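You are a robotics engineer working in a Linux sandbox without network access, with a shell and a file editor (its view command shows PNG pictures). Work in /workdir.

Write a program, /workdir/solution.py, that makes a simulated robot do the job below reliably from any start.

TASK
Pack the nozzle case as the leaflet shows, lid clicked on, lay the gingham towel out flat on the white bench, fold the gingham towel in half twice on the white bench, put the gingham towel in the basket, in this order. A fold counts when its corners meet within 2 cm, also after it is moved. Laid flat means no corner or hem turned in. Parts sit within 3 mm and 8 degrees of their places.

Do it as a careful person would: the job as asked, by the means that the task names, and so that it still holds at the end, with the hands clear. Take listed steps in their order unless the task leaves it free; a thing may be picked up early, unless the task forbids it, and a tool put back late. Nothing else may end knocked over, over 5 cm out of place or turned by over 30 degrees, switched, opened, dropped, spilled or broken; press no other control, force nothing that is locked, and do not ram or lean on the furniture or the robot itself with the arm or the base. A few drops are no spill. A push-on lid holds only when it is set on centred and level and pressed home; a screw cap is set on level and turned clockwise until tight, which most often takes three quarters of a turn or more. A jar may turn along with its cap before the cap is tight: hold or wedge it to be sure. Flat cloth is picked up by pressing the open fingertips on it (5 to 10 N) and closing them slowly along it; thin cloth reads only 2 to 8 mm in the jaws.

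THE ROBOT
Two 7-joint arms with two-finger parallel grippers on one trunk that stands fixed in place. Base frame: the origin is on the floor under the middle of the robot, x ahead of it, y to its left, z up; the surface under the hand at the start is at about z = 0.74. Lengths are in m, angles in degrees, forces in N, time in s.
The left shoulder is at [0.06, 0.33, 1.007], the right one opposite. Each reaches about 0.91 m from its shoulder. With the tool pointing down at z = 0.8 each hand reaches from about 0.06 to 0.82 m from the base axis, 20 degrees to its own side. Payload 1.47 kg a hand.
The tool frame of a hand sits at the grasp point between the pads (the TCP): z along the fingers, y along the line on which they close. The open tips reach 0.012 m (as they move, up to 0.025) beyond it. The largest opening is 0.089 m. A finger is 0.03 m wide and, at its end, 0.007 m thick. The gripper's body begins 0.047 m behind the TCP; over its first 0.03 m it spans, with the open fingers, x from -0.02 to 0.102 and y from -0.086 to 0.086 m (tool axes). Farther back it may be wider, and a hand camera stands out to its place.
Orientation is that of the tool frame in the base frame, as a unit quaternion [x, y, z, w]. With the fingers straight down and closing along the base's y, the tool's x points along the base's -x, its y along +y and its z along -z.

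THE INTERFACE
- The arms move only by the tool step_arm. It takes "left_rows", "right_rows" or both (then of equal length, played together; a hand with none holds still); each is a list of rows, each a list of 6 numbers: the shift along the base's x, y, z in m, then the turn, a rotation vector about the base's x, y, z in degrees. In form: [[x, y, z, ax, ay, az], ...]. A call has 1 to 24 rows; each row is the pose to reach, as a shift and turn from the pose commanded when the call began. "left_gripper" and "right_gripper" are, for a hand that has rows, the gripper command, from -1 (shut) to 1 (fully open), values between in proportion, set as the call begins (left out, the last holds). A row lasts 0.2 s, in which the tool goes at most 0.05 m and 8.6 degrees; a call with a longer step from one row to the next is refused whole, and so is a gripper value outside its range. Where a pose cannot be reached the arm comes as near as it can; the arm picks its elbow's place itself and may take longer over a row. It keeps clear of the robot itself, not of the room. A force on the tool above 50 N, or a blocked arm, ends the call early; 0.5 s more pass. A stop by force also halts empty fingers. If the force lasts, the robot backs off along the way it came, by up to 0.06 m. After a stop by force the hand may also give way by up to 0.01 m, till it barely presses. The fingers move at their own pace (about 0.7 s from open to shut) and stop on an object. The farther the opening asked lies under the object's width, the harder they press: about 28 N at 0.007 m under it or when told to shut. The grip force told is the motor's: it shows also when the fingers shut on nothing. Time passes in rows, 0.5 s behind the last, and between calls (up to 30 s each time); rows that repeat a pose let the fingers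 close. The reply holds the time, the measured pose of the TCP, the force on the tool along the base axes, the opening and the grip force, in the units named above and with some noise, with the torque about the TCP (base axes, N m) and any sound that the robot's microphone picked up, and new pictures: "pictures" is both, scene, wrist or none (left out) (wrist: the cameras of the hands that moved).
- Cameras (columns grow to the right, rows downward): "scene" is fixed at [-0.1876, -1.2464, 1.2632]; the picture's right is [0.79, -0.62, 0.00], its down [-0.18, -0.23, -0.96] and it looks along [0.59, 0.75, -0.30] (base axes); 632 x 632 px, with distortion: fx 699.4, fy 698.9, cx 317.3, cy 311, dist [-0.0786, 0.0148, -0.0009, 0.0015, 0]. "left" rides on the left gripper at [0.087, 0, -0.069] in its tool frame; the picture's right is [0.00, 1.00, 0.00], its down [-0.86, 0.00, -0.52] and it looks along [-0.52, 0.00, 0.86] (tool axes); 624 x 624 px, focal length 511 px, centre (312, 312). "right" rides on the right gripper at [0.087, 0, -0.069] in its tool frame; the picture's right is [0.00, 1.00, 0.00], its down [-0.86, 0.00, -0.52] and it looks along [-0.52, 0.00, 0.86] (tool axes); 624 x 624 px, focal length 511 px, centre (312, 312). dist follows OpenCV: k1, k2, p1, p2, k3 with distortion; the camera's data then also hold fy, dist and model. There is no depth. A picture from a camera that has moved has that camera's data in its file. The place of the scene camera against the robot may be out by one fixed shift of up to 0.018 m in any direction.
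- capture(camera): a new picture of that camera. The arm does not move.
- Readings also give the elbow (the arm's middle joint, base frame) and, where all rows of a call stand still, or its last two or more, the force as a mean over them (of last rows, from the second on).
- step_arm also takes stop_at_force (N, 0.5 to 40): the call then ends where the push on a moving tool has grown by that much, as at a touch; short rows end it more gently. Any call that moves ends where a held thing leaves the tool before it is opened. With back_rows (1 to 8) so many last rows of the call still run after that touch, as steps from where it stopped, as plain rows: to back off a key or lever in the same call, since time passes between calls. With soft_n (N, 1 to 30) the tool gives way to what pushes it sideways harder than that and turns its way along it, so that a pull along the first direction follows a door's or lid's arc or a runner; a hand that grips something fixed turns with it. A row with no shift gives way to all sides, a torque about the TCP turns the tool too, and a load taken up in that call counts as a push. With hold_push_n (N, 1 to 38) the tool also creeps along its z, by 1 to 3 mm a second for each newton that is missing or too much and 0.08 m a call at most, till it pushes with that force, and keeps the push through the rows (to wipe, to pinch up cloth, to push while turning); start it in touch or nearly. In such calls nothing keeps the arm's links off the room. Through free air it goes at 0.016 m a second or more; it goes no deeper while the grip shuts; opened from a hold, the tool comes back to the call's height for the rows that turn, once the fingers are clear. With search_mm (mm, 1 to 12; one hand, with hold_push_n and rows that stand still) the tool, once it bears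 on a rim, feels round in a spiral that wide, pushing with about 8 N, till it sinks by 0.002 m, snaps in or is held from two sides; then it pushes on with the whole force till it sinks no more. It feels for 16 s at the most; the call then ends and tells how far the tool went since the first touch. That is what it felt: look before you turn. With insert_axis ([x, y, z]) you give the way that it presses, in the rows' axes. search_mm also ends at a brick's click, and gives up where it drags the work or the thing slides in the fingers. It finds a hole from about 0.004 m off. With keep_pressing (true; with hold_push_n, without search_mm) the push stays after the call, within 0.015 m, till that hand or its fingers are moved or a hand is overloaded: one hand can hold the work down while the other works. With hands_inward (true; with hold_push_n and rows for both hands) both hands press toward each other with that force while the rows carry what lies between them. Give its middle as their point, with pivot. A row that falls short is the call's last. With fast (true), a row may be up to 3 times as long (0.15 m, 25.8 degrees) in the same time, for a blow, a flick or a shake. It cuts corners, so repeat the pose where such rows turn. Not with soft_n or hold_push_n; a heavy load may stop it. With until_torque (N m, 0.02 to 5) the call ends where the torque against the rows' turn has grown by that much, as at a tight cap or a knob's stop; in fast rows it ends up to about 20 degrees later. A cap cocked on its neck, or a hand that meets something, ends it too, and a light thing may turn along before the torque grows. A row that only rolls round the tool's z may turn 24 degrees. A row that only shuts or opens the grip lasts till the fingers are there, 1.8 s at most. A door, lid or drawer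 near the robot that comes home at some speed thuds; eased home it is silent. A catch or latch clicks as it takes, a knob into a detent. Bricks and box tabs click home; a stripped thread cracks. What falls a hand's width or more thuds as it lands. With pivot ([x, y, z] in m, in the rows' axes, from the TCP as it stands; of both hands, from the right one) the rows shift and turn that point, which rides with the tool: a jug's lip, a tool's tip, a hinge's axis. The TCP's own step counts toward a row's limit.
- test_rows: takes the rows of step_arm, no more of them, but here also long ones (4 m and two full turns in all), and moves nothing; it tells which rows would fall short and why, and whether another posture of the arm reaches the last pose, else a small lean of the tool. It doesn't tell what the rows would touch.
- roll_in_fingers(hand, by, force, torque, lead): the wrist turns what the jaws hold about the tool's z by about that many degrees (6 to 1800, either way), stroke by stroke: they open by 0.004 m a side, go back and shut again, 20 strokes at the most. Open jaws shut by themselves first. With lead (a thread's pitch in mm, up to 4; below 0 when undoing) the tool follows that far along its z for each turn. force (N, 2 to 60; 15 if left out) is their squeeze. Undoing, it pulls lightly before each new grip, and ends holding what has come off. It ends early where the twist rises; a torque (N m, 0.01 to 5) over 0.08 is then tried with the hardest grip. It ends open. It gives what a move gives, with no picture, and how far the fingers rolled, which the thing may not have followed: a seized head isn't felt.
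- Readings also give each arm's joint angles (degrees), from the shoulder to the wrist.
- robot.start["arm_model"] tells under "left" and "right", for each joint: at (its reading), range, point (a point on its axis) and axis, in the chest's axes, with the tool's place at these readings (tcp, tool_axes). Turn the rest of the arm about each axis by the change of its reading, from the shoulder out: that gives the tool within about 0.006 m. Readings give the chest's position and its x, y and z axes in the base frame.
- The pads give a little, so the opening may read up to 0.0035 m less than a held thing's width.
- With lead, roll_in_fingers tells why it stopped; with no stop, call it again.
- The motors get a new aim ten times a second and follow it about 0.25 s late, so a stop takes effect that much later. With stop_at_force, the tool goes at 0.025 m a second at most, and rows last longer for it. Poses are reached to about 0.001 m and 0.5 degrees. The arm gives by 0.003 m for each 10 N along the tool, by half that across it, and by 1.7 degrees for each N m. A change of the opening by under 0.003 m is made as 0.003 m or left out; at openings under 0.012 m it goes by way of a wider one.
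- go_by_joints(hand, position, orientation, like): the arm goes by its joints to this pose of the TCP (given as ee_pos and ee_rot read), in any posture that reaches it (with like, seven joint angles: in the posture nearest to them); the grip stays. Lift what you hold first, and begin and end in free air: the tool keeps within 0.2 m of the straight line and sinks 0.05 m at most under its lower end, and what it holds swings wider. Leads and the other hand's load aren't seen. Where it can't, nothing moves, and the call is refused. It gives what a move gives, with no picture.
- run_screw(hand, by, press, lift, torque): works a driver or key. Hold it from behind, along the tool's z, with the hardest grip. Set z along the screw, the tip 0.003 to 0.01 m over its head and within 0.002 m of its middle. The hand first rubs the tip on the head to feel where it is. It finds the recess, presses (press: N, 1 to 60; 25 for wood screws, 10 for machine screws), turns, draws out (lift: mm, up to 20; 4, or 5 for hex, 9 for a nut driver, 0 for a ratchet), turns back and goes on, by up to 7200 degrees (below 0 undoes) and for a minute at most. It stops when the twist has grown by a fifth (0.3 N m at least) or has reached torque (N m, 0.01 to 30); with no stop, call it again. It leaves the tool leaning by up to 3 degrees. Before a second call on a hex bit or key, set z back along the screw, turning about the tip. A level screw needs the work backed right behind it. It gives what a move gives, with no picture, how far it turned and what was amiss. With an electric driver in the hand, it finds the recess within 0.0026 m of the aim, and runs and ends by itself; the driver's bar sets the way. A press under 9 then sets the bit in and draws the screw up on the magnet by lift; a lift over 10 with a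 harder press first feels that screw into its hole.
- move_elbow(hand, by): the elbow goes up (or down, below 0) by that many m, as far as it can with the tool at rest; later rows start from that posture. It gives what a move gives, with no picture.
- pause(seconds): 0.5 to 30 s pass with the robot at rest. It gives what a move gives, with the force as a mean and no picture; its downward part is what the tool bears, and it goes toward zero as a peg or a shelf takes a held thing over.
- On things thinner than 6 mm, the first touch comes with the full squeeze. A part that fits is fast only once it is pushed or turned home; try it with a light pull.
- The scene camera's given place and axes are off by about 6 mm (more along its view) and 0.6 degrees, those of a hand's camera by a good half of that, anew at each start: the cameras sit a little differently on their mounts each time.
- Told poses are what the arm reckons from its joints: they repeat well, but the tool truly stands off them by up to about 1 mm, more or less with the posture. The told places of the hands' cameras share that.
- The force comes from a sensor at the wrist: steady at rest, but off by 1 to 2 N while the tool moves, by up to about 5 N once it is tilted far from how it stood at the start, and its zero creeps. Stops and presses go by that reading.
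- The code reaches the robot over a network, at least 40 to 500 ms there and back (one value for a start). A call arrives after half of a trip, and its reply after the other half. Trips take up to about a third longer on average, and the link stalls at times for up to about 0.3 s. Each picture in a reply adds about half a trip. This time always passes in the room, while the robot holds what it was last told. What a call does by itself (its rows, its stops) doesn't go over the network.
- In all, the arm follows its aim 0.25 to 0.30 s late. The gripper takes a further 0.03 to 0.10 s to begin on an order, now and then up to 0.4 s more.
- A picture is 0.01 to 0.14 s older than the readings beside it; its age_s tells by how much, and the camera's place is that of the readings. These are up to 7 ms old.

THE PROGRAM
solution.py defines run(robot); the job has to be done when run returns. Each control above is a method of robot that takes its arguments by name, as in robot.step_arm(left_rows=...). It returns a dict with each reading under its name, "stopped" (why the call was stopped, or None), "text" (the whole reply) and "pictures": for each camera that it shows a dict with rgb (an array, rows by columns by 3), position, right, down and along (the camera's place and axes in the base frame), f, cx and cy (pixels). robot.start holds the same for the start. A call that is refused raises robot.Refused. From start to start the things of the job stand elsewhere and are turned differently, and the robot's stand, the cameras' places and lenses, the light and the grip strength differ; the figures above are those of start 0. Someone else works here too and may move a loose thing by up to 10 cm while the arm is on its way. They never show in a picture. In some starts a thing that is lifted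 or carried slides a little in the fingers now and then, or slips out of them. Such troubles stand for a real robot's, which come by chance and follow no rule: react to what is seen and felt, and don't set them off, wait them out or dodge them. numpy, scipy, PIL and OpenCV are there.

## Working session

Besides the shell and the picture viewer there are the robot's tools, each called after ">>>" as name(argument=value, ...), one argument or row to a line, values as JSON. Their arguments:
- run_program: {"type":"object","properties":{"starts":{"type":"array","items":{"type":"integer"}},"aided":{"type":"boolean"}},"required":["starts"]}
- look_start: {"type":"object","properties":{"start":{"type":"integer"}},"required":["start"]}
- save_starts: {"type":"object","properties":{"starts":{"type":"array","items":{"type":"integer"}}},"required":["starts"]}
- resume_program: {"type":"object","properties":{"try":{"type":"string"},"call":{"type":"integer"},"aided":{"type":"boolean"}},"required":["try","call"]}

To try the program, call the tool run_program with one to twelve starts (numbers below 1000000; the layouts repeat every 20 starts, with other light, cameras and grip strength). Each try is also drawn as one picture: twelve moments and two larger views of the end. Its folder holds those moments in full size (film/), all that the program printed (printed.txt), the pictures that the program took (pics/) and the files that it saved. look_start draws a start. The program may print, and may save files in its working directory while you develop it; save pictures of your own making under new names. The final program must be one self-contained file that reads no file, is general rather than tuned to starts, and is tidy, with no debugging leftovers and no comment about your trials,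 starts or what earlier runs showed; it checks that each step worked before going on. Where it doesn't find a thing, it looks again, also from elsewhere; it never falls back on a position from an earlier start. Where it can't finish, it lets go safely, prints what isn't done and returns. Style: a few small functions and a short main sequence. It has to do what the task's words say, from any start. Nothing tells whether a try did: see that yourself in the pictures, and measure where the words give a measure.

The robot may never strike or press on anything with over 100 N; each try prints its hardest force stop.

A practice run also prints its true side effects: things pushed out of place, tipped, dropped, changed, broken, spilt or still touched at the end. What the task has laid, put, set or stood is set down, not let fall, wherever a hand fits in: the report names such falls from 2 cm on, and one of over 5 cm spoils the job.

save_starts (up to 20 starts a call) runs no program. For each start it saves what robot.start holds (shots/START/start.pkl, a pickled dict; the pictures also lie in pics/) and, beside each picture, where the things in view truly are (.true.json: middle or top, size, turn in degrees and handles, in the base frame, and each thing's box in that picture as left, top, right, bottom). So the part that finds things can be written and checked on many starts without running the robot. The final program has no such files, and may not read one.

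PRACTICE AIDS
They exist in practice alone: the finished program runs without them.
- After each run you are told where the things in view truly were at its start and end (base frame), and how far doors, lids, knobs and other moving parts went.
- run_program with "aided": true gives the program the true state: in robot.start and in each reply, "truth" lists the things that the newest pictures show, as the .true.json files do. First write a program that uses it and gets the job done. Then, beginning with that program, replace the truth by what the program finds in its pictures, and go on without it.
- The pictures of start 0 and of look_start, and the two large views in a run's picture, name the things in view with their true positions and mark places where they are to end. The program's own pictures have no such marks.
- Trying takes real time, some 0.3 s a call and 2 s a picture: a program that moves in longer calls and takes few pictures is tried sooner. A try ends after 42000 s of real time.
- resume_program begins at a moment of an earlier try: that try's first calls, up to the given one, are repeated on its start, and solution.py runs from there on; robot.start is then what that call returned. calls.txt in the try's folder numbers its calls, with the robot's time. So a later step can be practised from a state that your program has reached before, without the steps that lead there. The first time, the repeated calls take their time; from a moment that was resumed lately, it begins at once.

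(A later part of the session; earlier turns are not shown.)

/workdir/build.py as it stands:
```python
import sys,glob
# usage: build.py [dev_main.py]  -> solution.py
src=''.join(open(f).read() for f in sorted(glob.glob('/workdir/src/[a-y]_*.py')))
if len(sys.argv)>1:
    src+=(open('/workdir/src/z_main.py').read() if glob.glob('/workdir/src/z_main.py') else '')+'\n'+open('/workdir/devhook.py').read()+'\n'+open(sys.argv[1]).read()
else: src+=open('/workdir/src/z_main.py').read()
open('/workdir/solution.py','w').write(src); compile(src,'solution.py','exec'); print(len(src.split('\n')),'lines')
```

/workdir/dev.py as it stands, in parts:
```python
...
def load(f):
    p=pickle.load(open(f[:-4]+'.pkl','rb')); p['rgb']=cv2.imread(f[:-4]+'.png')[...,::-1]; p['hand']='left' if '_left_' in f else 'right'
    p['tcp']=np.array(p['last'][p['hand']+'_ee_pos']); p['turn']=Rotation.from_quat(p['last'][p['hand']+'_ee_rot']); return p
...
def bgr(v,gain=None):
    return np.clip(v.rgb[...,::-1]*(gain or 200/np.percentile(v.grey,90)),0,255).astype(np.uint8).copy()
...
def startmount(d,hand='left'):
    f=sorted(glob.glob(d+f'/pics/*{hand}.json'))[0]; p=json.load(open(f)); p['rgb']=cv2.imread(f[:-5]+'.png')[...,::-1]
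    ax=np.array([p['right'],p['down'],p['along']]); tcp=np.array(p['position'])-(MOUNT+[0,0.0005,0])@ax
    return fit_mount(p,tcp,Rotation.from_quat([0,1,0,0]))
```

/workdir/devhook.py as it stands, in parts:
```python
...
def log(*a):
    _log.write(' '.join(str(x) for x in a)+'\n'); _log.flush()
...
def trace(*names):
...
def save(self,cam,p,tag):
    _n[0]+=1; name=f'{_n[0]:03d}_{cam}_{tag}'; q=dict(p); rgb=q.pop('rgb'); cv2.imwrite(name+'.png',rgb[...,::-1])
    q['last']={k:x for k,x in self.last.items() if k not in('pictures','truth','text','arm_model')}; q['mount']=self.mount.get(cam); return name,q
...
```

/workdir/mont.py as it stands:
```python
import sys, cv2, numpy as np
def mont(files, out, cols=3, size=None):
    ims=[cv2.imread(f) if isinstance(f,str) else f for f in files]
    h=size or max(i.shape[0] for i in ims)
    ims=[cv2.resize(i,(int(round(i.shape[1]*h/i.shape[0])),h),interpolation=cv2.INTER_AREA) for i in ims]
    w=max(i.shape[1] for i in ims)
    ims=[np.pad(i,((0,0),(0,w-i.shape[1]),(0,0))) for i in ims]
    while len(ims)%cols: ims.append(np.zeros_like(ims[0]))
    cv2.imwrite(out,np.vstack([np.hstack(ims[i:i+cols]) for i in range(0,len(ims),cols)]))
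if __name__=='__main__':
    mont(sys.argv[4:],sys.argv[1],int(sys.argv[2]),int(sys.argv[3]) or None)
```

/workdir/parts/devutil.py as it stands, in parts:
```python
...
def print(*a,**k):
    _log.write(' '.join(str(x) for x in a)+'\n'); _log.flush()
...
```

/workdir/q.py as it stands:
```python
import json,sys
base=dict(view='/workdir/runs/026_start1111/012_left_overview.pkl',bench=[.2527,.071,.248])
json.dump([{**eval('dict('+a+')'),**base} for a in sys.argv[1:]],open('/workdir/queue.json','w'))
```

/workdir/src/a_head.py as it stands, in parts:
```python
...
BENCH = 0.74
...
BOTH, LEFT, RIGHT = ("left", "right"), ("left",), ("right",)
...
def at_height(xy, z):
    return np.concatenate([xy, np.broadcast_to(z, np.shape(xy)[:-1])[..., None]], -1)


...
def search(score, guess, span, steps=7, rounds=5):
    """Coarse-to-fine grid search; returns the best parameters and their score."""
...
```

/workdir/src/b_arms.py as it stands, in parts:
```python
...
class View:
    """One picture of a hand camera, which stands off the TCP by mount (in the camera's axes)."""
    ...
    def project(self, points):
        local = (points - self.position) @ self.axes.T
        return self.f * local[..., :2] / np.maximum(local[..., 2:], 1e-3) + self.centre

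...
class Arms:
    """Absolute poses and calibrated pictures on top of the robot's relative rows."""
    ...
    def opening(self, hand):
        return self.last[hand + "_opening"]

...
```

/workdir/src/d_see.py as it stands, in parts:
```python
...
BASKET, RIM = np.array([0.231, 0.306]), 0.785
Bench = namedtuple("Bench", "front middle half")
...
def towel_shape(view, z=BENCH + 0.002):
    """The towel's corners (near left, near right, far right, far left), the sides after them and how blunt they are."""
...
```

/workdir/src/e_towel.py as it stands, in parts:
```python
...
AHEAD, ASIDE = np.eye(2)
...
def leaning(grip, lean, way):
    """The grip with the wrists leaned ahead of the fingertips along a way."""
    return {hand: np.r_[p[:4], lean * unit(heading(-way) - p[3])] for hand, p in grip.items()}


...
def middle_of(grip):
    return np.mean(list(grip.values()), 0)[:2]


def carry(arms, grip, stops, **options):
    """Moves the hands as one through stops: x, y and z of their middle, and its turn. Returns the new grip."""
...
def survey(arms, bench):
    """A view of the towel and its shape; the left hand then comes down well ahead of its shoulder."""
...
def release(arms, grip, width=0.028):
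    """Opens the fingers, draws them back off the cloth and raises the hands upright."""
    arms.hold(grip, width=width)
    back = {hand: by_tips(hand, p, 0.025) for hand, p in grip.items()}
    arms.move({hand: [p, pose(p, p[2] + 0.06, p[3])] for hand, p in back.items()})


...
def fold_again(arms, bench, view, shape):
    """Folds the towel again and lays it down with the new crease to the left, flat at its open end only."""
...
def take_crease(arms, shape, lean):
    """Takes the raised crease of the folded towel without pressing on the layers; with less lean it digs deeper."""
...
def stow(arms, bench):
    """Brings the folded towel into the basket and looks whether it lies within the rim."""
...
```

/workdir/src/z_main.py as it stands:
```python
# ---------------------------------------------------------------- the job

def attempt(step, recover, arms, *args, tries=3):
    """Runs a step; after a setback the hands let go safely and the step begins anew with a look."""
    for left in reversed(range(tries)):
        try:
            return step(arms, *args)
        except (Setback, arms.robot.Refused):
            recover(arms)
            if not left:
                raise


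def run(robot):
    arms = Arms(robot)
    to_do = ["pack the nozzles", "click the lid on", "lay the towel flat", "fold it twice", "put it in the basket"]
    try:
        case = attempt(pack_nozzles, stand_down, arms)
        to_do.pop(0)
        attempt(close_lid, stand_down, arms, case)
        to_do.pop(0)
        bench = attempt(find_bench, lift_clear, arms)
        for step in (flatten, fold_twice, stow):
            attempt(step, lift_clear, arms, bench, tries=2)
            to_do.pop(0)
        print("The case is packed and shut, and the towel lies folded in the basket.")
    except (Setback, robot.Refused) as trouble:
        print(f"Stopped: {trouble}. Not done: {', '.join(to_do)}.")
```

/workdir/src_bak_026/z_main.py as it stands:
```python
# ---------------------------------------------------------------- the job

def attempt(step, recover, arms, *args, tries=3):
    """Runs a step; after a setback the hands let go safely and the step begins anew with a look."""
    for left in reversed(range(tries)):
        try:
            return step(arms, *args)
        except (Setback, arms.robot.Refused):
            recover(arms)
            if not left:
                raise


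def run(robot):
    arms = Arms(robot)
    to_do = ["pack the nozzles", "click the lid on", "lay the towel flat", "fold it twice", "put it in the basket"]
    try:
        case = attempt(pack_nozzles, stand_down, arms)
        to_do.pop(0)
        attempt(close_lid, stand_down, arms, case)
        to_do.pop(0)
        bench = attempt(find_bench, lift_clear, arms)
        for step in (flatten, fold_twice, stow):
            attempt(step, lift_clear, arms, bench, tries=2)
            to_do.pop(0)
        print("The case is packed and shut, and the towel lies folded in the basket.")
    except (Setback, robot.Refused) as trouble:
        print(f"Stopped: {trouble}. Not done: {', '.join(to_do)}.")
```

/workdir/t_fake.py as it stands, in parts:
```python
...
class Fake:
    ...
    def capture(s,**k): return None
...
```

```bash
cd /workdir && python3 - <<'EOF'
import glob,re,numpy as np,ast
def rel(C):
    return ' '.join('%+3d'%v for v in (C-C.mean(0))[:,1].round())+' |'+' '.join('%+3d'%v for v in (C-C.mean(0))[:,0].round())+' z'+' '.join('%2d'%v for v in (C[:,2]-740).round())
for d in ['023_start805','025_start1001','025_start1006','025_start1008','025_start1017','026_start1102','026_start1110','026_start1117','026_start1106','026_start1114']:
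    L=open('/workdir/runs/'+d+'/log.txt').read().split('\n'); print(d)
    i0=max(i for i,l in enumerate(L) if 'laid2' in l)
    tag=''
    for l in L[i0:]:
        if l.startswith(('SCENE','LOOK')): tag=l.split()[1][4:]
        m=re.search(r'TRUE towel (\[\[.*\]\])',l)
        if m:
            C=np.array(ast.literal_eval(m.group(1)))*1000; print('   %-18s'%tag[-14:],rel(C),C.mean(0).round()[:2])
EOF
```

```text
023_start805
   scene_laid2         +9  -3  -7  +0 | +3  +0  -2  -1 z 1  1  9 11 [ 611. -112.]
   left_overview       +9  -3  -7  +0 | +3  +0  -2  -1 z 1  1 10 11 [ 611. -112.]
   scene_pinched3      +9  -3  -7  +1 | +3  +0  -2  -2 z 1  1 10 11 [ 611. -112.]
   scene_hang3         +8  -2  -6  +0 | +4  +0  -2  -2 z 1  1 10 11 [615.  50.]
   scene_hang3         +2  -3  -3  +4 | +1  +1  -1  -1 z 6  7 17 16 [599. 325.]
   left_basket         +2  -3  -3  +4 | +1  +1  -1  -1 z 6  7 17 16 [599. 325.]
025_start1001
   scene_laid2         +5  -2  -6  +3 | +4  -1  -2  +0 z 2  5  7 13 [611. -70.]
   left_overview       +5  -3  -6  +3 | +4  -1  -2  +0 z 2  5  7 13 [611. -70.]
   scene_pinched3      +4  -2  -6  +4 | +5  -1  -2  -1 z 2  5  7 14 [610. -70.]
   scene_hang3         +4  -2  -6  +4 | +4  -2  -2  +0 z 2  5  7 14 [614.  92.]
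   scene_hang3         +1  -2  -3  +4 | +2  +0  -2  +0 z 8 11 13 23 [608. 364.]
   ft_look_around      +1  -3  -3  +4 | +2  -1  -1  +0 z 8 11 13 22 [609. 364.]
025_start1006
   scene_laid2         +7  -2  -6  +1 | +4  -4  -4  +2 z 1  1  8 13 [560.  51.]
   left_overview       +7  -2  -6  +1 | +4  -4  -4  +2 z 1  1  8 13 [560.  51.]
   scene_pinched3      +6  -2  -6  +2 | +5  -3  -4  +2 z 2  1  9 13 [559.  52.]
   scene_hang3         +6  -2  -5  +1 | +5  -3  -4  +2 z 1  1  8 13 [578. 192.]
   scene_hang3         +1  -1  -3  +3 | +2  -2  -3  +3 z 6  7 17 21 [576. 466.]
   ft_look_around      +1  -1  -3  +3 | +2  -2  -4  +4 z 6  7 17 21 [576. 466.]
025_start1008
   scene_laid2         +5  -1  -6  +3 | +4  -4  -2  +2 z 2  1 12 13 [558. -35.]
   left_overview       +5  -1  -6  +3 | +4  -4  -2  +3 z 2  1 12 13 [557. -35.]
   scene_pinched3      +5  -2  -6  +3 | +4  -4  -2  +2 z 2  1 12 13 [557. -34.]
   scene_hang3         +4  -2  -6  +2 | +4  -4  -3  +2 z 2  1 12 13 [527. 112.]
   scene_hang3         +0  -2  -2  +4 | +2  -3  -1  +2 z 7  8 20 22 [523. 380.]
   ft_look_around      +0  -1  -2  +4 | +2  -3  -1  +3 z 7  8 20 21 [523. 379.]
025_start1017
   scene_laid2         +7  -2  -6  +1 | +5  -3  -1  -2 z 1  1  1 20 [608. -36.]
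   left_overview       +7  -1  -6  +1 | +5  -3  -1  -2 z 1  1  1 20 [608. -36.]
   scene_pinched3      +7  -2  -6  +2 | +6  -2  -1  -2 z 1  1  1 20 [607. -35.]
   scene_hang3         +7  -2  -6  +2 | +6  -2  -1  -2 z 1  1  2 20 [612.  89.]
   scene_hang3         +1  -1  -3  +4 | +3  -1  -1  -2 z 6  7  8 27 [599. 362.]
   ft_look_around      +1  -1  -4  +4 | +3  -1  +0  -1 z 6  7  8 27 [599. 362.]
026_start1102
   scene_laid2         +5  -4  -3  +1 | +1  -4  +3  +1 z 3  6  8 16 [ 624. -116.]
   left_overview       +5  -4  -2  +1 | +1  -4  +2  +1 z 3  6  8 16 [ 624. -117.]
   scene_pinched3      +5  -5  -2  +1 | +1  -4  +2  +0 z 3  6  8 16 [ 623. -116.]
   scene_hang3         +5  -5  -2  +1 | +1  -3  +2  +0 z 3  6  8 16 [651.  47.]
   scene_hang3         +1  -3  +0  +2 | +0  -2  +2  +0 z 7 10 12 20 [606. 323.]
   ft_look_around      +1  -3  +0  +2 | +0  -2  +2  +0 z 7 10 12 20 [606. 323.]
026_start1110
   scene_laid2         +4  +0  -4  +1 | +0  -2  +0  +2 z 1  4  9 14 [613. -50.]
   left_overview       +4  +0  -4  +1 | +0  -2  +0  +2 z 1  4  9 15 [613. -50.]
   scene_pinched3      +4  +0  -4  +1 | +0  -2  +0  +2 z 1  4  9 14 [612. -50.]
   scene_hang3         +4  +0  -4  +0 | +0  -1  +0  +2 z 1  4  9 13 [616.  92.]
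   scene_hang3         +0  -3  -1  +4 | -4  -2  +1  +4 z 6  8 15 16 [590. 362.]
   ft_look_around      +0  -3  -1  +5 | -4  -1  +1  +4 z 6  8 15 16 [590. 364.]
026_start1117
   scene_laid2         +7  -2  -5  +0 | +2  -2  -2  +1 z 2  1  2  9 [615. -41.]
   left_overview       +7  -2  -5  +0 | +2  -2  -2  +1 z 3  1  2  9 [615. -41.]
   scene_pinched3      +7  -2  -5  +1 | +2  -1  -2  +1 z 3  1  2 10 [614. -41.]
   scene_hang3         +6  -2  -4  +0 | +2  -1  -2  +1 z 2  1  2 10 [617.  90.]
   scene_hang3         +1  -2  -1  +3 | +0  +0  +0  +2 z 6  7  9 16 [604. 362.]
   ft_look_around      +1  -2  -1  +3 | -1  -1  +0  +2 z 6  7  9 16 [605. 362.]
026_start1106
   scene_laid2        +14  +2  -8  -8 |+11 -14  +2  +1 z 2  1  5 11 [566.  58.]
   left_overview      +15  +3  -9  -8 |+11 -14  +2  +1 z 2  1  5 11 [566.  58.]
   scene_pinched3     +15  +3  -9  -8 |+11 -14  +2  +1 z 2  1  5 12 [566.  58.]
   scene_hang3        +13  +4  -9  -9 |+13 -13  +1  +0 z 2  1  5 11 [577. 193.]
   scene_hang3         +7  -3  -4  +1 | +5  -4  -1  +0 z10  6 12 21 [579. 463.]
   ft_look_around      +7  -4  -5  +1 | +5  -4  -1  +0 z10  6 12 21 [579. 464.]
026_start1114
   scene_laid2         -5  +1  +7  -3 | +1  +3  +3  -7 z 9  9  6  6 [719. -16.]
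   left_overview       -6  +1  +7  -3 | +1  +3  +4  -7 z 9  9  6  6 [719. -16.]
   scene_pinched3      -5  +1  +7  -3 | +0  +2  +4  -6 z 9  9  6  6 [718. -16.]
   scene_hang3         -5  +1  +7  -3 | +0  +2  +4  -6 z 9  9  6  6 [718. 138.]
   scene_hang3        -15 +46 -15 -17 | +3  +4  -1  -6 z17 26 11 17 [698. 425.]
   ft_look_around     -15 +47 -15 -17 | +4  +4  -1  -6 z17 26 11 17 [698. 425.]
```

```bash
cd /workdir && cat > m_r3.py <<'EOF'
import json
def truth(arms,tag):
    r=arms.robot.capture(camera='scene'); name,q=save(arms,'scene',r['pictures']['scene'],tag); q['truth']=r.get('truth'); pickle.dump(q,open(name+'.pkl','wb'))
    T=[t for t in r.get('truth') or [] if t['name']=='gingham towel']
    return np.array(T[0]['own_corners'])*1000 if T else np.zeros((4,3))
def tell(arms,tag):
    C=truth(arms,tag); R=(C-C.mean(0)).round().astype(int)
    print(tag,'%.0f/%.0f'%tuple(max(np.linalg.norm((a-b)[:k]) for a in C for b in C) for k in (2,3)),'y',*R[:,1],'x',*R[:,0],'z',*(C[:,2]-740).round().astype(int),'at',C.mean(0).round()[:2],'t',arms.last['time_s'])
def even(arms,shape,stops,lean=0):
    grip=leaning(take_crease(arms,shape,20),lean,ASIDE); print('crease %.1f'%(arms.opening('left')*1000))
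    for k,part in enumerate((stops[:1],stops[1:])):
        if not k: mid=middle_of(grip)
        grip=carry(arms,grip,[(*mid+along*ASIDE,BENCH+up,0) for along,up in part],step=0.02)
        if not k: tell(arms,'lifted')
    release(arms,grip)
trace('weave_shift')
def run(robot):
    Q=json.load(open('/workdir/queue.json')); v=Q.pop(0); json.dump(Q,open('/workdir/queue.json','w')); print({k:x for k,x in v.items() if k not in ('view','bench')})
    arms=Arms(robot); arms.yaw={'left':180,'right':180}
    p=pickle.load(open(v['view'],'rb')); p['rgb']=cv2.imread(v['view'][:-4]+'.png')[...,::-1]
    view=View(p,np.array(p['last']['left_ee_pos']),p['mount'][0]); shape=towel_shape(view); arms.mount['left']=(p['mount'][0],1)
    arms.mount['right']=(np.array(v['rmount']),1)
    bench=Bench(*v['bench']); arms.elbow_limit=bench.middle+bench.half+BASKET[0]-.06
    if not v.get('folded'):
        C=truth(arms,'start'); _over=over_middle
        def over(*a):
            g,t=_over(*a); g={h:p+[0,v.get('off',0)/1000,0,0,0,0] for h,p in g.items()}
            print('far spot off true middle %.1f'%(g['left'][1]*1000-C[:,1].mean()-np.tan(np.radians(t))*(g['left'][0]*1000-C[:,0].mean()))); return g,t
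        globals()['over_middle']=over
        _check=check_hold
        def check(arms,g,least): print('open',[round(arms.opening(h)*1000,1) for h in BOTH]); _check(arms,g,least)
        globals()['check_hold']=check
        fold_again(arms,bench,view,shape); tell(arms,'fold2')
    for stops in v.get('even',[]):
        even(arms,survey(arms,bench)[1],stops,v.get('lean',0)); tell(arms,'evened')
    if v.get('stow'): stow(arms,bench); tell(arms,'basket')
EOF
python3 - <<'EOF'
import pickle,glob,numpy as np,json
# right mount of that start, fitted from its first picture
exec(open('/workdir/dev.py').read())
import cv2
d='/workdir/runs/026_start1111/pics/'
print(sorted(glob.glob(d+'*right.json'))[:3])
EOF
cat dev.py; sed -n 115,125p runs/026_start1111/calls.txt; grep -n "214\.\|215\.\|216\.\|217\." runs/026_start1111/log.txt | head -3 | cut -c1-200; cat runs/038_start1111/calls.txt | sed -n '1,3p;120,126p'
```

```text
['/workdir/runs/026_start1111/pics/000_right.json', '/workdir/runs/026_start1111/pics/017_right.json', '/workdir/runs/026_start1111/pics/061_right.json']
import pickle,sys,glob,time,os
for _f in sorted(glob.glob('/workdir/src/[a-y]_*.py')): exec(open(_f).read())
from mont import mont
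np.set_printoptions(precision=2,suppress=True,linewidth=200)
def load(f):
    p=pickle.load(open(f[:-4]+'.pkl','rb')); p['rgb']=cv2.imread(f[:-4]+'.png')[...,::-1]; p['hand']='left' if '_left_' in f else 'right'
    p['tcp']=np.array(p['last'][p['hand']+'_ee_pos']); p['turn']=Rotation.from_quat(p['last'][p['hand']+'_ee_rot']); return p
def cal(p): return fit_mount(p,p['tcp'],p['turn'])
def things(p,name): return [t for t in p['truth'] if t['name']==name]
def bgr(v,gain=None):
    return np.clip(v.rgb[...,::-1]*(gain or 200/np.percentile(v.grey,90)),0,255).astype(np.uint8).copy()
def dots(im,px,col=(0,0,255),r=1):
    for p in np.reshape(px,(-1,2)):
        if np.all(np.abs(p)<5000): cv2.circle(im,tuple(np.round(p).astype(int).tolist()),r,col,-1)
def views(d,keys):
    fs=sorted(glob.glob(d+'/[0-9]*.png')); m=None
    for f in fs:
        if any(k in f for k in keys) and 'scene' not in f:
            p=load(f)
            if p.get('mount') is None and m is None: m=startmount(d)[0]
            yield f,p,View(p,p['tcp'],p['mount'][0] if p.get('mount') else m)

import json
def startmount(d,hand='left'):
    f=sorted(glob.glob(d+f'/pics/*{hand}.json'))[0]; p=json.load(open(f)); p['rgb']=cv2.imread(f[:-5]+'.png')[...,::-1]
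    ax=np.array([p['right'],p['down'],p['along']]); tcp=np.array(p['position'])-(MOUNT+[0,0.0005,0])@ax
    return fit_mount(p,tcp,Rotation.from_quat([0,1,0,0]))
115 230.1 s step_arm
116 232.7 s step_arm
117 233.8 s move_elbow
118 237.4 s step_arm
119 238.3 s step_arm
120 240.8 s step_arm
121 243.9 s step_arm
122 245.3 s step_arm
123 247.0 s step_arm
124 248.3 s step_arm
125 251.0 s step_arm
133:    215.1 r[0.5688, 0.0641, 0.7822]y359 F[0.1, 0.3, -0.5] o2.4 e[0.26, -0.19, 1.17] l[0.3139, 0.0711, 0.786]y179 F[0.1, -0.2, 0.2] o2.4 e[0.1, 0.29, 1.3]   
1 5.7 s step_arm
2 7.7 s step_arm
3 13.2 s step_arm
120 240.8 s step_arm
121 243.9 s step_arm
122 244.2 s capture
123 246.9 s step_arm
124 248.7 s step_arm
125 251.4 s step_arm
126 252.8 s step_arm
```

```bash
cd /workdir && ls -la m_r3.py && python3 - <<'EOF'
exec(open('/workdir/dev.py').read())
m,q=startmount('/workdir/runs/026_start1111','right'); print(m.round(5).tolist(),q)
m,q=startmount('/workdir/runs/026_start1111','left'); print(m.round(5).tolist(),q, pickle.load(open('/workdir/runs/026_start1111/012_left_overview.pkl','rb'))['mount'][0].round(5).tolist())
p=load('/workdir/runs/026_start1111/012_left_overview.png'); print(p['last']['time_s'])
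EOF
grep -n "LOOK 012" -A8 runs/026_start1111/log.txt | cut -c1-220
```

```text
-rw-r--r-- 1 agent agent 2431 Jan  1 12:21 m_r3.py
[-0.00114, -0.03977, -0.0997] 0.9061849
[0.00476, -0.03864, -0.10738] 0.8261686 [0.00476, -0.03864, -0.10738]
238.3
145:LOOK 012_left_overview t= 238.3 real=4289 mountq 0.83
146-     TRUE towel [[0.577, 0.155, 0.743], [0.573, 0.157, 0.741], [0.571, -0.16, 0.745], [0.573, -0.158, 0.751]] top 0.751 open 0.5
147-    240.8 l[0.4537, 0.2217, 0.9497]y180 F[-0.2, 0.0, 0.6] o88.8 e[0.06, 0.35, 1.3]   
148-STATE fold1 [311, 239, 317, 240] [1, 6, 4, 2] 0.514
149-TEST A 5 0.037 8
150-    243.9 l[0.5536, 0.1918, 0.9]y180 F[-0.3, -0.3, 0.0] o36.7 e[0.16, 0.28, 1.28] r[0.364, -0.0292, 0.8993]y180 F[0.0, -0.3, 0.0] o36.7 e[0.09, -0.3, 1.3] w0.037  
151-    245.3 l[0.5555, 0.0827, 0.85]y181 F[-0.4, -0.4, -0.1] o36.7 e[0.19, 0.23, 1.25] r[0.3626, 0.0828, 0.8497]y180 F[0.1, 0.3, 0.3] o36.7 e[0.14, -0.23, 1.27] w0.037  
152-  > weave_shift (  [0.5551 0.0827]) = [-0.005 -0.003]
153-  > weave_shift (  [0.3635 0.082 ]) = [-0.006 -0.002]
```

```bash
cd /workdir && sed -i 's/bench=\[.2527,.071,.248\])/bench=[.2527,.071,.248],rmount=[-0.00114,-0.03977,-0.0997])/' q.py && python3 q.py "even=[[[-.05,.1],[.035,.035],[.045,.015]]],stow=1" && python3 build.py m_r3.py
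```

```text
1161 lines
```

>>> resume_program(
  try="026_start1111",
  call=121,
  aided=true,
)

```text
start 1111: the program ran to its end; ended at 344 s after 59 calls; force stops 0; side effects: none; picture: runs/042_start1111/film.png
truly, at the start (base frame, m): nozzle case middle [0.501, -0.28, 0.76], turned -90.0 degrees; large piping nozzle middle [0.416, -0.216, 0.764], turned -90.0 degrees; large piping nozzle middle [0.351, -0.259, 0.764], turned -90.0 degrees; large piping nozzle middle [0.416, -0.302, 0.764], turned -90.0 degrees; large piping nozzle middle [0.351, -0.345, 0.764], turned -90.0 degrees; small piping nozzle middle [0.351, -0.216, 0.759], turned -90.0 degrees; small piping nozzle middle [0.416, -0.259, 0.759], turned -90.0 degrees; small piping nozzle middle [0.351, -0.302, 0.759], turned -90.0 degrees; small piping nozzle middle [0.416, -0.345, 0.759], turned -90.0 degrees; nozzle case lid middle [0.586, -0.28, 0.769], turned -90.0 degrees; gingham towel middle [0.454, 0.073, 0.762], its own corners [[0.441, 0.097, 0.741], [0.523, -0.05, 0.745], [0.374, -0.032, 0.741], [0.417, 0.243, 0.761]], 21% lying open; white bench top [0.596, 0.095, 0.74], turned -90.0 degrees; basket top [0.441, 0.454, 0.745], turned -99.0 degrees; draining tray middle [0.461, -0.28, 0.744], turned -90.0 degrees; nozzle leaflet middle [0.78, 0.11, 0.873], turned -105.0 degrees; basket middle [0.441, 0.454, 0.762], turned -99.0 degrees
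truly, at the end (base frame, m): nozzle case middle [0.501, -0.28, 0.76], turned -90.0 degrees; large piping nozzle middle [0.416, -0.216, 0.764], turned -90.0 degrees; large piping nozzle middle [0.351, -0.259, 0.764], turned -90.0 degrees; large piping nozzle middle [0.416, -0.302, 0.764], turned -90.0 degrees; large piping nozzle middle [0.351, -0.345, 0.764], turned -90.0 degrees; small piping nozzle middle [0.351, -0.216, 0.759], turned -90.0 degrees; small piping nozzle middle [0.416, -0.259, 0.759], turned -90.0 degrees; small piping nozzle middle [0.351, -0.302, 0.759], turned -90.0 degrees; small piping nozzle middle [0.416, -0.345, 0.759], turned -90.0 degrees; nozzle case lid middle [0.586, -0.28, 0.769], turned -90.0 degrees; gingham towel middle [0.431, 0.459, 0.749], its own corners [[0.521, 0.363, 0.746], [0.515, 0.356, 0.746], [0.52, 0.356, 0.756], [0.523, 0.361, 0.759]], 26% lying open; white bench top [0.596, 0.095, 0.74], turned -90.0 degrees; basket top [0.441, 0.455, 0.745], turned -99.0 degrees; draining tray middle [0.461, -0.28, 0.744], turned -90.0 degrees; basket middle [0.441, 0.455, 0.762], turned -99.0 degrees
{'even': [[[-0.05, 0.1], [0.035, 0.035], [0.045, 0.015]]], 'stow': 1, 'rmount': [-0.00114, -0.03977, -0.0997]}
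far spot off true middle 0.9
open [4.3, 2.4]
fold2 30/33 y 7 8 -12 -4 x 4 -18 5 9 z 3 1 7 16 at [560. -41.] t 277.4
crease 6.0
lifted 26/29 y 6 6 -9 -2 x 6 -16 4 6 z 2 1 10 16 at [556. -24.] t 296.1
evened 26/29 y 4 6 -10 -2 x 6 -16 4 6 z 3 1 11 17 at [554.  16.] t 302.2
basket 9/16 y 4 -3 -3 2 x 1 -5 0 3 z 6 6 16 19 at [520. 359.] t 343.3
```

```bash
cd /workdir && ls runs/042_start1111 runs/042_start1111/pics runs/042_start1111/film | tr '\n' ' '; echo; cat runs/042_start1111/log.txt | head -32 | cut -c1-210; cat t_zoom.py
```

```text
runs/042_start1111: 001_scene_start.pkl 001_scene_start.png 002_scene_fold2.pkl 002_scene_fold2.png 003_left_overview.pkl 003_left_overview.png 004_scene_lifted.pkl 004_scene_lifted.png 005_scene_evened.pkl 005_scene_evened.png 006_left_look_around.pkl 006_left_look_around.png 007_left_overview.pkl 007_left_overview.png 008_left_look_around.pkl 008_left_look_around.png 009_scene_basket.pkl 009_scene_basket.png calls.txt film film.png log.txt pics printed.txt solution.py  runs/042_start1111/film: 00_241s.png 01_244s.png 02_257s.png 03_272s.png 04_278s.png 05_293s.png 06_296s.png 07_302s.png 08_319s.png 09_337s.png 10_344s.png 11_344s.png  runs/042_start1111/pics: 153_scene.json 153_scene.png 156_left.json 156_left.png 156_right.json 156_right.png 174_scene.json 174_scene.png 176_left.json 176_left.png 179_left.json 179_left.png 187_scene.json 187_scene.png 191_scene.json 191_scene.png 194_left.json 194_left.png 198_left.json 198_left.png 202_left.json 202_left.png 215_left.json 215_left.png 216_scene.json 216_scene.png 
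    246.3 l[0.5548, 0.1132, 0.8996]y180 F[-0.1, -0.3, 0.1] o42.8 e[0.18, 0.25, 1.27] r[0.3547, -0.1071, 0.8997]y180 F[0.4, -0.1, -0.2] o42.8 e[0.05, -0.34, 1.3] w0.043  
    248.5 l[0.553, -0.0002, 0.851]y180 F[-0.4, -0.5, 0.2] o42.8 e[0.21, 0.2, 1.23] r[0.3549, 0.0009, 0.8496]y180 F[0.2, 0.1, -0.5] o42.8 e[0.11, -0.27, 1.29] w0.043  
  > weave_shift (  [0.5537 0.001 ]) = [-0.005 -0.003]
  > weave_shift (  [0.3552 0.0019]) = [-0.006 -0.002]
    252.2 l[0.5488, 0.0002, 0.8168]y180 F[-0.3, -0.5, 0.3] o42.8 e[0.21, 0.19, 1.22] r[0.3493, -0.0012, 0.8172]y180 F[0.0, -0.2, 0.4] o42.8 e[0.12, -0.26, 1.29]   
    255.0 l[0.5486, -0.0006, 0.769]y180 F[-0.1, -0.5, 0.0] o42.8 e[0.23, 0.18, 1.21] r[0.3488, -0.0014, 0.7683]y180 F[0.1, -0.4, -0.1] o42.8 e[0.15, -0.24, 1.28]  {'stop_at_force': 4} 
    256.3 l[0.5501, -0.002, 0.7661]y180 F[-1.9, 0.8, 7.8] o43.7 e[0.23, 0.18, 1.2] r[0.3504, 0.0004, 0.7656]y180 F[-0.8, -2.0, 9.5] o43.2 e[0.15, -0.24, 1.28]  {'hold_push_n': 8} 
    257.5 l[0.5511, -0.0024, 0.7671]y180 F[-0.2, -0.1, 7.5] o34.0 e[0.23, 0.18, 1.2] r[0.3515, 0.0008, 0.7667]y180 F[0.6, -0.8, 9.0] o34.0 e[0.15, -0.24, 1.28] w0.035 {'hold_push_n': 8} 
    258.6 l[0.5511, -0.0025, 0.7676]y180 F[-0.6, 0.3, 8.4] o24.8 e[0.23, 0.18, 1.2] r[0.3516, 0.0001, 0.7672]y179 F[0.0, -1.7, 9.1] o23.6 e[0.15, -0.24, 1.27] w0.026 {'hold_push_n': 8} 
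    260.3 l[0.5508, -0.0024, 0.7676]y179 F[-0.3, -0.3, 7.9] o14.9 e[0.23, 0.18, 1.2] r[0.3509, 0.0001, 0.7671]y179 F[-0.1, -1.9, 9.1] o15.1 e[0.15, -0.24, 1.28] w0.017 {'hold_push_n': 8} 
    261.9 l[0.5489, -0.0016, 0.7679]y179 F[-0.2, 0.0, 2.6] o14.4 e[0.23, 0.18, 1.2] r[0.3493, -0.0011, 0.7674]y179 F[1.5, 0.4, 2.4] o14.9 e[0.15, -0.24, 1.28]  {'hold_push_n': 2} 
    263.6 l[0.5483, -0.001, 0.7676]y180 F[-1.4, -0.4, 2.5] o4.3 e[0.23, 0.18, 1.2] r[0.3496, -0.0014, 0.767]y179 F[1.4, -0.6, 2.4] o2.4 e[0.15, -0.24, 1.28] w0.000  
    264.8 l[0.5485, 0.0003, 0.7882]y179 F[-2.0, 0.1, 0.1] o4.3 e[0.22, 0.19, 1.21] r[0.3493, -0.0022, 0.7888]y180 F[1.7, -0.4, -0.1] o2.4 e[0.14, -0.25, 1.28]   
    266.5 l[0.5486, 0.0003, 0.9344]y180 F[-1.6, -0.3, -0.5] o4.3 e[0.19, 0.22, 1.25] r[0.3491, -0.0012, 0.9355]y180 F[2.2, 0.1, -0.1] o2.4 e[0.08, -0.3, 1.3]   
    269.5 l[0.5425, -0.1236, 0.9241]y180 F[-1.5, 0.7, -0.1] o4.0 e[0.22, 0.25, 1.24] r[0.3427, -0.1398, 0.9242]y180 F[2.3, 0.1, 0.1] o2.4 e[0.04, -0.34, 1.3]   
    272.0 l[0.5428, 0.1136, 0.771]y180 F[-1.2, 0.9, 0.2] o4.0 e[0.27, 0.32, 1.21] r[0.3431, 0.0966, 0.7723]y180 F[2.2, -0.5, 0.9] o2.4 e[0.18, -0.17, 1.22]   
    273.2 l[0.5434, 0.1123, 0.772]y180 F[1.6, -0.6, 2.3] o19.6 e[0.27, 0.32, 1.22] r[0.3428, 0.0965, 0.7716]y180 F[0.3, -0.4, 0.2] o20.4 e[0.18, -0.17, 1.22] w0.020  
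    275.9 l[0.5426, 0.1366, 0.8413]y180 F[-0.5, -0.1, -0.5] o19.9 e[0.18, 0.25, 1.27] r[0.3429, 0.1024, 0.8555]y180 F[0.5, -0.9, 0.1] o20.4 e[0.15, -0.23, 1.27]   
    277.4 l[0.5416, 0.2008, 0.9032]y180 F[-0.3, -0.1, 0.2] o19.9 e[0.15, 0.29, 1.29] r[0.343, -0.0203, 0.8929]y180 F[0.4, 0.0, 0.2] o20.4 e[0.08, -0.3, 1.3]   
    281.1 l[0.3241, 0.0715, 1.1949]y180 F[-0.2, 0.8, 1.1] o88.8 e[-0.03, 0.41, 1.28] r[0.3998, -0.3878, 0.9203]y180 F[0.5, -0.1, -0.1] o88.8 e[-0.0, -0.37, 1.3] w0.089  
LOOK 003_left_overview t= 282.1 real=369 mountq 1.00
     TRUE nozzle case [0.501, -0.28, 0.76] -90.0 tilt 0 [0.744, 0.777]
     TRUE large piping nozzle [0.416, -0.216, 0.764] -90.0 tilt 0 [0.744, 0.784]
     TRUE large piping nozzle [0.351, -0.259, 0.764] -90.0 tilt 0 [0.744, 0.784]
     TRUE large piping nozzle [0.416, -0.302, 0.764] -90.0 tilt 0 [0.744, 0.784]
     TRUE large piping nozzle [0.351, -0.345, 0.764] -90.0 tilt 0 [0.744, 0.784]
     TRUE small piping nozzle [0.351, -0.216, 0.759] -90.0 tilt 0 [0.744, 0.775]
     TRUE small piping nozzle [0.416, -0.259, 0.759] -90.0 tilt 0 [0.744, 0.775]
     TRUE small piping nozzle [0.351, -0.302, 0.759] -90.0 tilt 0 [0.744, 0.775]
     TRUE small piping nozzle [0.416, -0.345, 0.759] -90.0 tilt 0 [0.744, 0.775]
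     TRUE nozzle case lid [0.586, -0.28, 0.769] -90.0 tilt 0 [0.744, 0.795]
     TRUE towel [[0.564, -0.034, 0.743], [0.542, -0.033, 0.741], [0.565, -0.053, 0.747], [0.569, -0.045, 0.756]] top 0.77 open 0.27
import sys,glob,pickle,cv2,numpy as np
from mont import mont
# out cols files... : crop scene pictures around the towel
def crop(f,size=400):
    p=pickle.load(open(f[:-4]+'.pkl','rb')); im=cv2.imread(f)
    t=[t for t in p['truth'] or [] if t['name']=='gingham towel']
    P=np.array(t[0]['own_corners']+[p['last'][h+'_ee_pos'] for h in ('left','right') if p['last'][h+'_opening']<0.02])
    q=(P-p['position'])@np.array([p['right'],p['down'],p['along']]).T; q=p['f']*q[:,:2]/q[:,2:]+[p['cx'],p['cy']]
    c=(q.max(0)+q.min(0))/2; h=(q.max(0)-q.min(0)).max()/2+22; s=size/(2*h)
    im=cv2.warpAffine(im,np.array([[s,0,size/2-s*c[0]],[0,s,size/2-s*c[1]]]),(size,size),flags=cv2.INTER_CUBIC)
    im=np.clip(im*(215/np.percentile(im,95)),0,255).astype(np.uint8)
    cv2.putText(im,f.split('/')[1][-3:]+' '+f.split('_')[-1][:-4],(4,size-8),0,0.6,(255,0,0),2); return im
if __name__=='__main__': mont([crop(f) for f in sys.argv[3:]],sys.argv[1],int(sys.argv[2]))
```

```bash
cd /workdir && python3 - <<'EOF'
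exec(open('/workdir/dev.py').read())
import t_zoom
ims=[]
d='runs/042_start1111/'
def top(f,c,half=170):
    p=load(f); v=View(p,p['tcp'],p['mount'][0]); pts=at_height(c+ (np.mgrid[-half*1.5:half*1.5,-half*1.5:half*1.5].transpose(1,2,0)/1500)*[-1,-1],BENCH+.005)
    return cv2.remap(bgr(v),np.float32(v.project(pts)),None,cv2.INTER_CUBIC)
ims=[top(d+'003_left_overview.png',np.array([.45,.03])),top(d+'007_left_overview.png',np.array([.45,.09]))]
for f in ('002_scene_fold2.png','004_scene_lifted.png'):
    p=pickle.load(open(d+f[:-4]+'.pkl','rb')); im=cv2.imread(d+f)
    q=(np.array([.46,.02,.76])-p['position'])@np.array([p['right'],p['down'],p['along']]).T; c=p['f']*q[:2]/q[2]+[p['cx'],p['cy']]; s=3.2
    im=cv2.warpAffine(im,np.array([[s,0,255-s*c[0]],[0,s,255-s*c[1]]]),(510,510),flags=cv2.INTER_CUBIC); ims.append(np.clip(im*(215/np.percentile(im,95)),0,255).astype(np.uint8))
cv2.imwrite('/tmp/a.png',np.vstack([np.hstack(ims[:2]),np.hstack(ims[2:])]))
EOF
```

```text
(no output)
```

View /tmp/a.png

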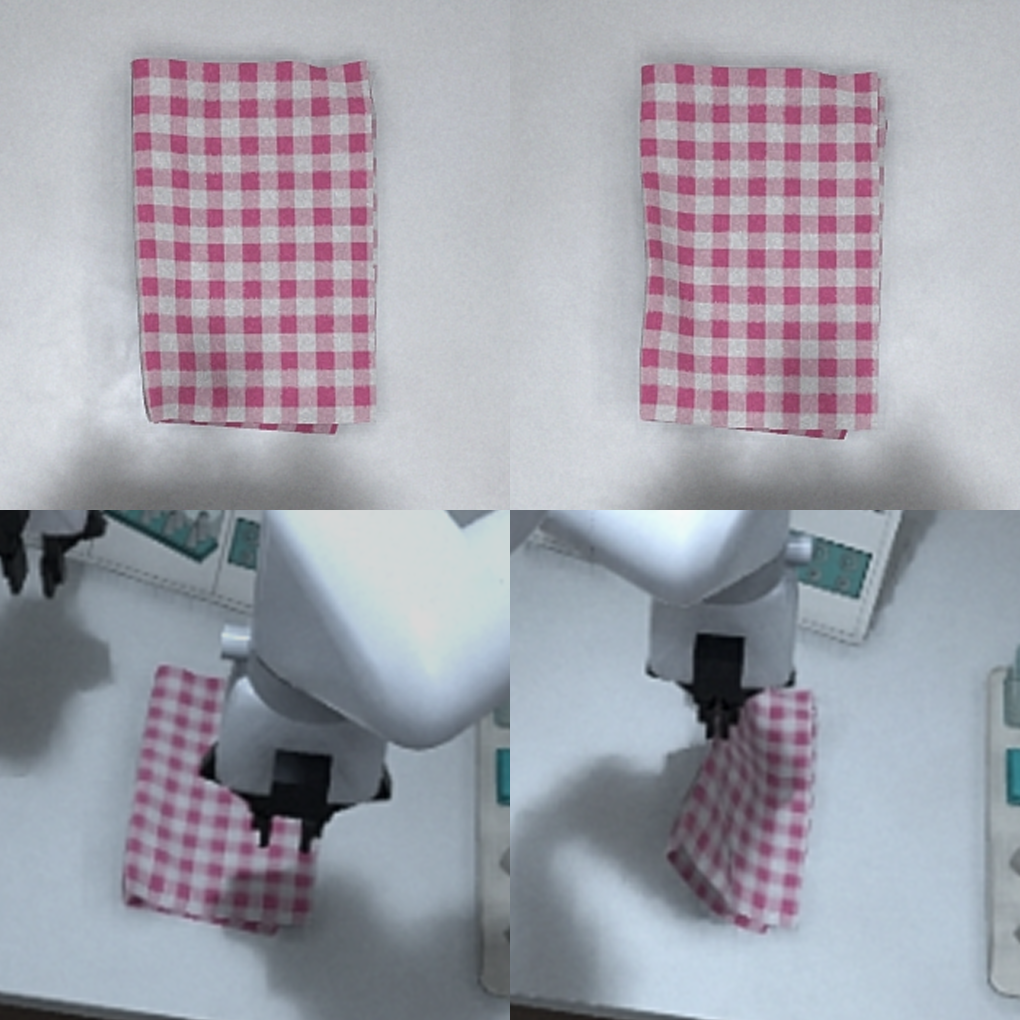

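```bash
cd /workdir && python3 - <<'EOF'
import glob,re,numpy as np,ast
def f(v): return ' '.join('%+3d'%x for x in np.round(v))
for d in sorted(glob.glob('/workdir/runs/02[3456]_start*')):
    L=open(d+'/log.txt').read().split('\n')
    idx=[i for i,l in enumerate(L) if 'scene_laid2' in l]
    if not idx: continue
    i1=idx[0]; i0=max(i for i,l in enumerate(L[:i1]) if 'STEP fold_again' in l or 'STATE test' in l)
    T={}; C=None
    for l in L[:i1+3]:
        if l.startswith(('SCENE','LOOK')): tag=l.split()[1].split('_')[-1]; 
        m=re.search(r'TRUE towel (\[\[.*\]\])',l)
        if m: C=np.array(ast.literal_eval(m.group(1)))*1000; T[tag]=C
    op=[re.findall(r' o([\d.]+)',l) for l in L[i0:i1] if 'w0.000' in l][-1]
    fx=[re.findall(r'F\[([-\d.]+)',l) for l in L[:i1] if ' F[' in l][-1]
    P,H,E=T['pinched2'],T['hang2'],T['laid2']
    print(d[-8:].replace('tart','').replace('art','').replace('rt',''),op,fx,'pin dx01 %+d dx32 %+d'%(P[0,0]-P[1,0],P[3,0]-P[2,0]),'| hang x',f(H[:,0]-H[:,0].mean()),'y',f(H[:,1]-H[:,1].mean()),'z',f(H[:,2]-H[:,2].mean()),'| laid x',f(E[:,0]-E[:,0].mean()),'y',f(E[:,1]-E[:,1].mean()))
EOF
grep -n capture runs/042_start1111/calls.txt
```

```text
107:107 213.8 s capture
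112:112 225.4 s capture
114:114 228.8 s capture
122:122 244.2 s capture
141:141 277.6 s capture
153:153 296.3 s capture
157:157 302.4 s capture
180:180 343.8 s captureTraceback (most recent call last):
  File "<stdin>", line 7, in <module>
ValueError: max() iterable argument is empty
```

```bash
cd /workdir && python3 - <<'EOF'
import glob,re,numpy as np,ast
def f(v): return ' '.join('%+3d'%x for x in np.round(v))
for d in sorted(glob.glob('/workdir/runs/02[456]_start*')):
    L=open(d+'/log.txt').read().split('\n')
    idx=[i for i,l in enumerate(L) if 'scene_laid2' in l]
    if not idx: continue
    i1=idx[0]
    T={}; C=None
    for l in L[:i1+3]:
        if l.startswith(('SCENE','LOOK')): tag=l.split()[1].split('_')[-1]; 
        m=re.search(r'TRUE towel (\[\[.*\]\])',l)
        if m: C=np.array(ast.literal_eval(m.group(1)))*1000; T[tag]=C
    op=[re.findall(r' o([\d.]+)',l) for l in L[:i1] if ' F[' in l][-1]
    fx=[re.findall(r'F\[([-\d.]+)',l) for l in L[:i1] if ' F[' in l][-2]
    if not all(k in T for k in ('pinched2','hang2','laid2')): continue
    P,H,E=T['pinched2'],T['hang2'],T['laid2']
    print(d.split('start')[1].rjust(4),*op,'F',*fx,'pin %+d %+d'%(P[0,0]-P[1,0],P[3,0]-P[2,0]),'|hang x',f(H[:,0]-H[:,0].mean()),'y',f(H[:,1]-H[:,1].mean()),'z',f(H[:,2]-H[:,2].mean()),'|laid x',f(E[:,0]-E[:,0].mean()),'y',f(E[:,1]-E[:,1].mean()))
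EOF
```

```text
 901 4.8 4.0 F -0.5 0.3 pin -1 -19 |hang x  +3 +10  +2 -16 y -13 -12 +25  +0 z  -7 +16 -10  +1 |laid x  +2  +9  +7 -18 y -14  +6  +3  +5
 902 3.6 5.6 F -0.1 -0.1 pin +4 -3 |hang x  +4  -3  -3  +3 y +14 +12  +0 -26 z  -4  -6  -6 +16 |laid x  +4  +0  +0  -4 y  +5  -2  -6  +3
 904 3.7 4.4 F 0.5 -0.1 pin -1 -5 |hang x  +4  +1  -1  -3 y  +8  +5  +2 -14 z  -2  -8  -4 +14 |laid x  +6  +0  +0  -6 y +10  -6  -6  +1
 911 3.6 3.6 F 0.2 0.5 pin -1 -11 |hang x  +3 +11  -3 -12 y -13 -11 +28  -3 z  -9 +20  -9  -1 |laid x  +2 +14  -6 -10 y -17  +4 +17  -4
 912 4.0 4.0 F -2.1 -0.6 pin +2 -3 |hang x  +2  -4  +2  +0 y +11  +9  -5 -16 z  -4  -6  -4 +14 |laid x  +3  -3  +1  -2 y  +6  -2  -6  +2
 914 4.5 4.8 F -1.1 0.8 pin -2 +0 |hang x  +1  +6  -7  -1 y -14 -14 +22  +6 z  -3  +8  -2  -2 |laid x  +0  +4  +0  -2 y  -8  +0 +10  -4
 916 2.3 4.0 F -0.8 -0.1 pin +3 -1 |hang x +44 -68 -19 +44 y -26 +78  +5 -56 z  +4  -4 -18 +18 |laid x +50 -64 -30 +44 y  -8 +60 -41 -11
1001 4.3 4.3 F -0.1 1.0 pin +5 -1 |hang x  +3  -2  -5  +4 y  +8  +6  +1 -14 z  -3  -5  -5 +14 |laid x  +4  -1  -2  +0 y  +5  -2  -6  +3
1004 4.4 4.4 F -0.1 0.5 pin +4 -6 |hang x  +3  -4  -2  +3 y  +5  +4  +5 -15 z  -2  -6  -2  +9 |laid x  +4  -4  +0  -1 y  +4  -1  -5  +3
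1006 5.9 5.6 F 0.7 -0.5 pin +6 +6 |hang x  +3  -3  -5  +6 y +14 +10  -3 -21 z  -3  -3  -5 +10 |laid x  +4  -4  -4  +2 y  +7  -2  -6  +1
1008 4.4 4.4 F -0.4 0.2 pin +6 +4 |hang x  +3  -7  -4  +8 y +13 +10  -3 -19 z  -4  -3  -5 +13 |laid x  +4  -4  -2  +2 y  +5  -1  -6  +3
1010 4.5 4.8 F 0.0 0.0 pin +5 +0 |hang x +12  -2  -5  -6 y -10  -1  +3  +8 z +18  -9 -13  +4 |laid x +12  +0  -2 -10 y  +9 -12 -10 +14
1013 3.6 4.8 F -0.1 0.5 pin +1 +3 |hang x  +3  +1  -8  +4 y +14  +5  +5 -23 z  -4  -6  -4 +14 |laid x  +4  +0  -2  +0 y  +5  -1  -7  +4
1016 3.2 5.5 F -0.4 0.1 pin +11 -5 |hang x  +6  -2  -4  -2 y  +7 +10  +4 -22 z  -2  -5  -9 +16 |laid x +10  -3  -2  -4 y +14  -8 -12  +8
1017 4.4 3.9 F -1.1 1.0 pin +6 -2 |hang x  +4  -4  -2  +1 y +11  +9  +8 -27 z  -4  -4  -4 +12 |laid x  +5  -3  -1  -2 y  +7  -2  -6  +1
1018 4.0 5.3 F 0.0 0.1 pin +9 -2 |hang x  +6 -12  +0  +6 y  +5  +7  +2 -15 z  -2  -9  +2 +10 |laid x  +7 -13  +3  +2 y +13 -13  +0  +0
1101 3.8 4.8 F -0.1 -0.4 pin +7 +13 |hang x  -2  -6  -4 +12 y  +6  +4  -4  -6 z  -9  -6 -10 +26 |laid x  -2  -6  -4 +10 y  +2  -5 -11 +15
1102 4.0 5.3 F 0.5 0.2 pin +5 -1 |hang x  +2  +0  +2  -4 y  +9  +0  +0  -8 z  -4  -4  +0  +8 |laid x  +1  -4  +3  +1 y  +5  -4  -3  +1
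1106 3.2 4.5 F 0.1 0.6 pin +8 +0 |hang x  +7  -4  -2  -1 y  +9 +18 -10 -17 z  +8  -7  -4  +4 |laid x +11 -14  +2  +1 y +14  +2  -8  -8
1107 3.5 3.5 F -0.6 0.7 pin +0 +7 |hang x -10  +0  +0 +10 y  +6  +8  +6 -20 z -22  -6  -6 +32 |laid x -10  -1  +1 +10 y -16  -4  -6 +26
1110 3.7 3.7 F -1.1 -0.4 pin +4 +3 |hang x  -3  -3  +1  +6 y  +9  +7  +1 -16 z  -4  -6  -4 +14 |laid x  +0  -2  +0  +2 y  +4  +0  -4  +1
1112 5.3 4.1 F -1.1 1.0 pin +4 +2 |hang x  -8 -12  +4 +15 y +16 +10  +2 -28 z  -4 -10  -2 +16 |laid x  -7 -15  +8 +13 y +12  -9  -3  +0
1114 3.7 4.4 F -0.7 -0.2 pin -1 -6 |hang x  +2  +6  -4  -4 y -20 -22 +30 +11 z  +0 +12  -7  -5 |laid x  +1  +3  +3  -7 y  -5  +1  +7  -3
1117 3.1 4.4 F -3.5 0.5 pin +3 +2 |hang x  +0  -1  -1  +3 y +18 +15  -5 -29 z  -5  -4  -5 +14 |laid x  +2  -2  -2  +1 y  +7  -2  -5  +0
```

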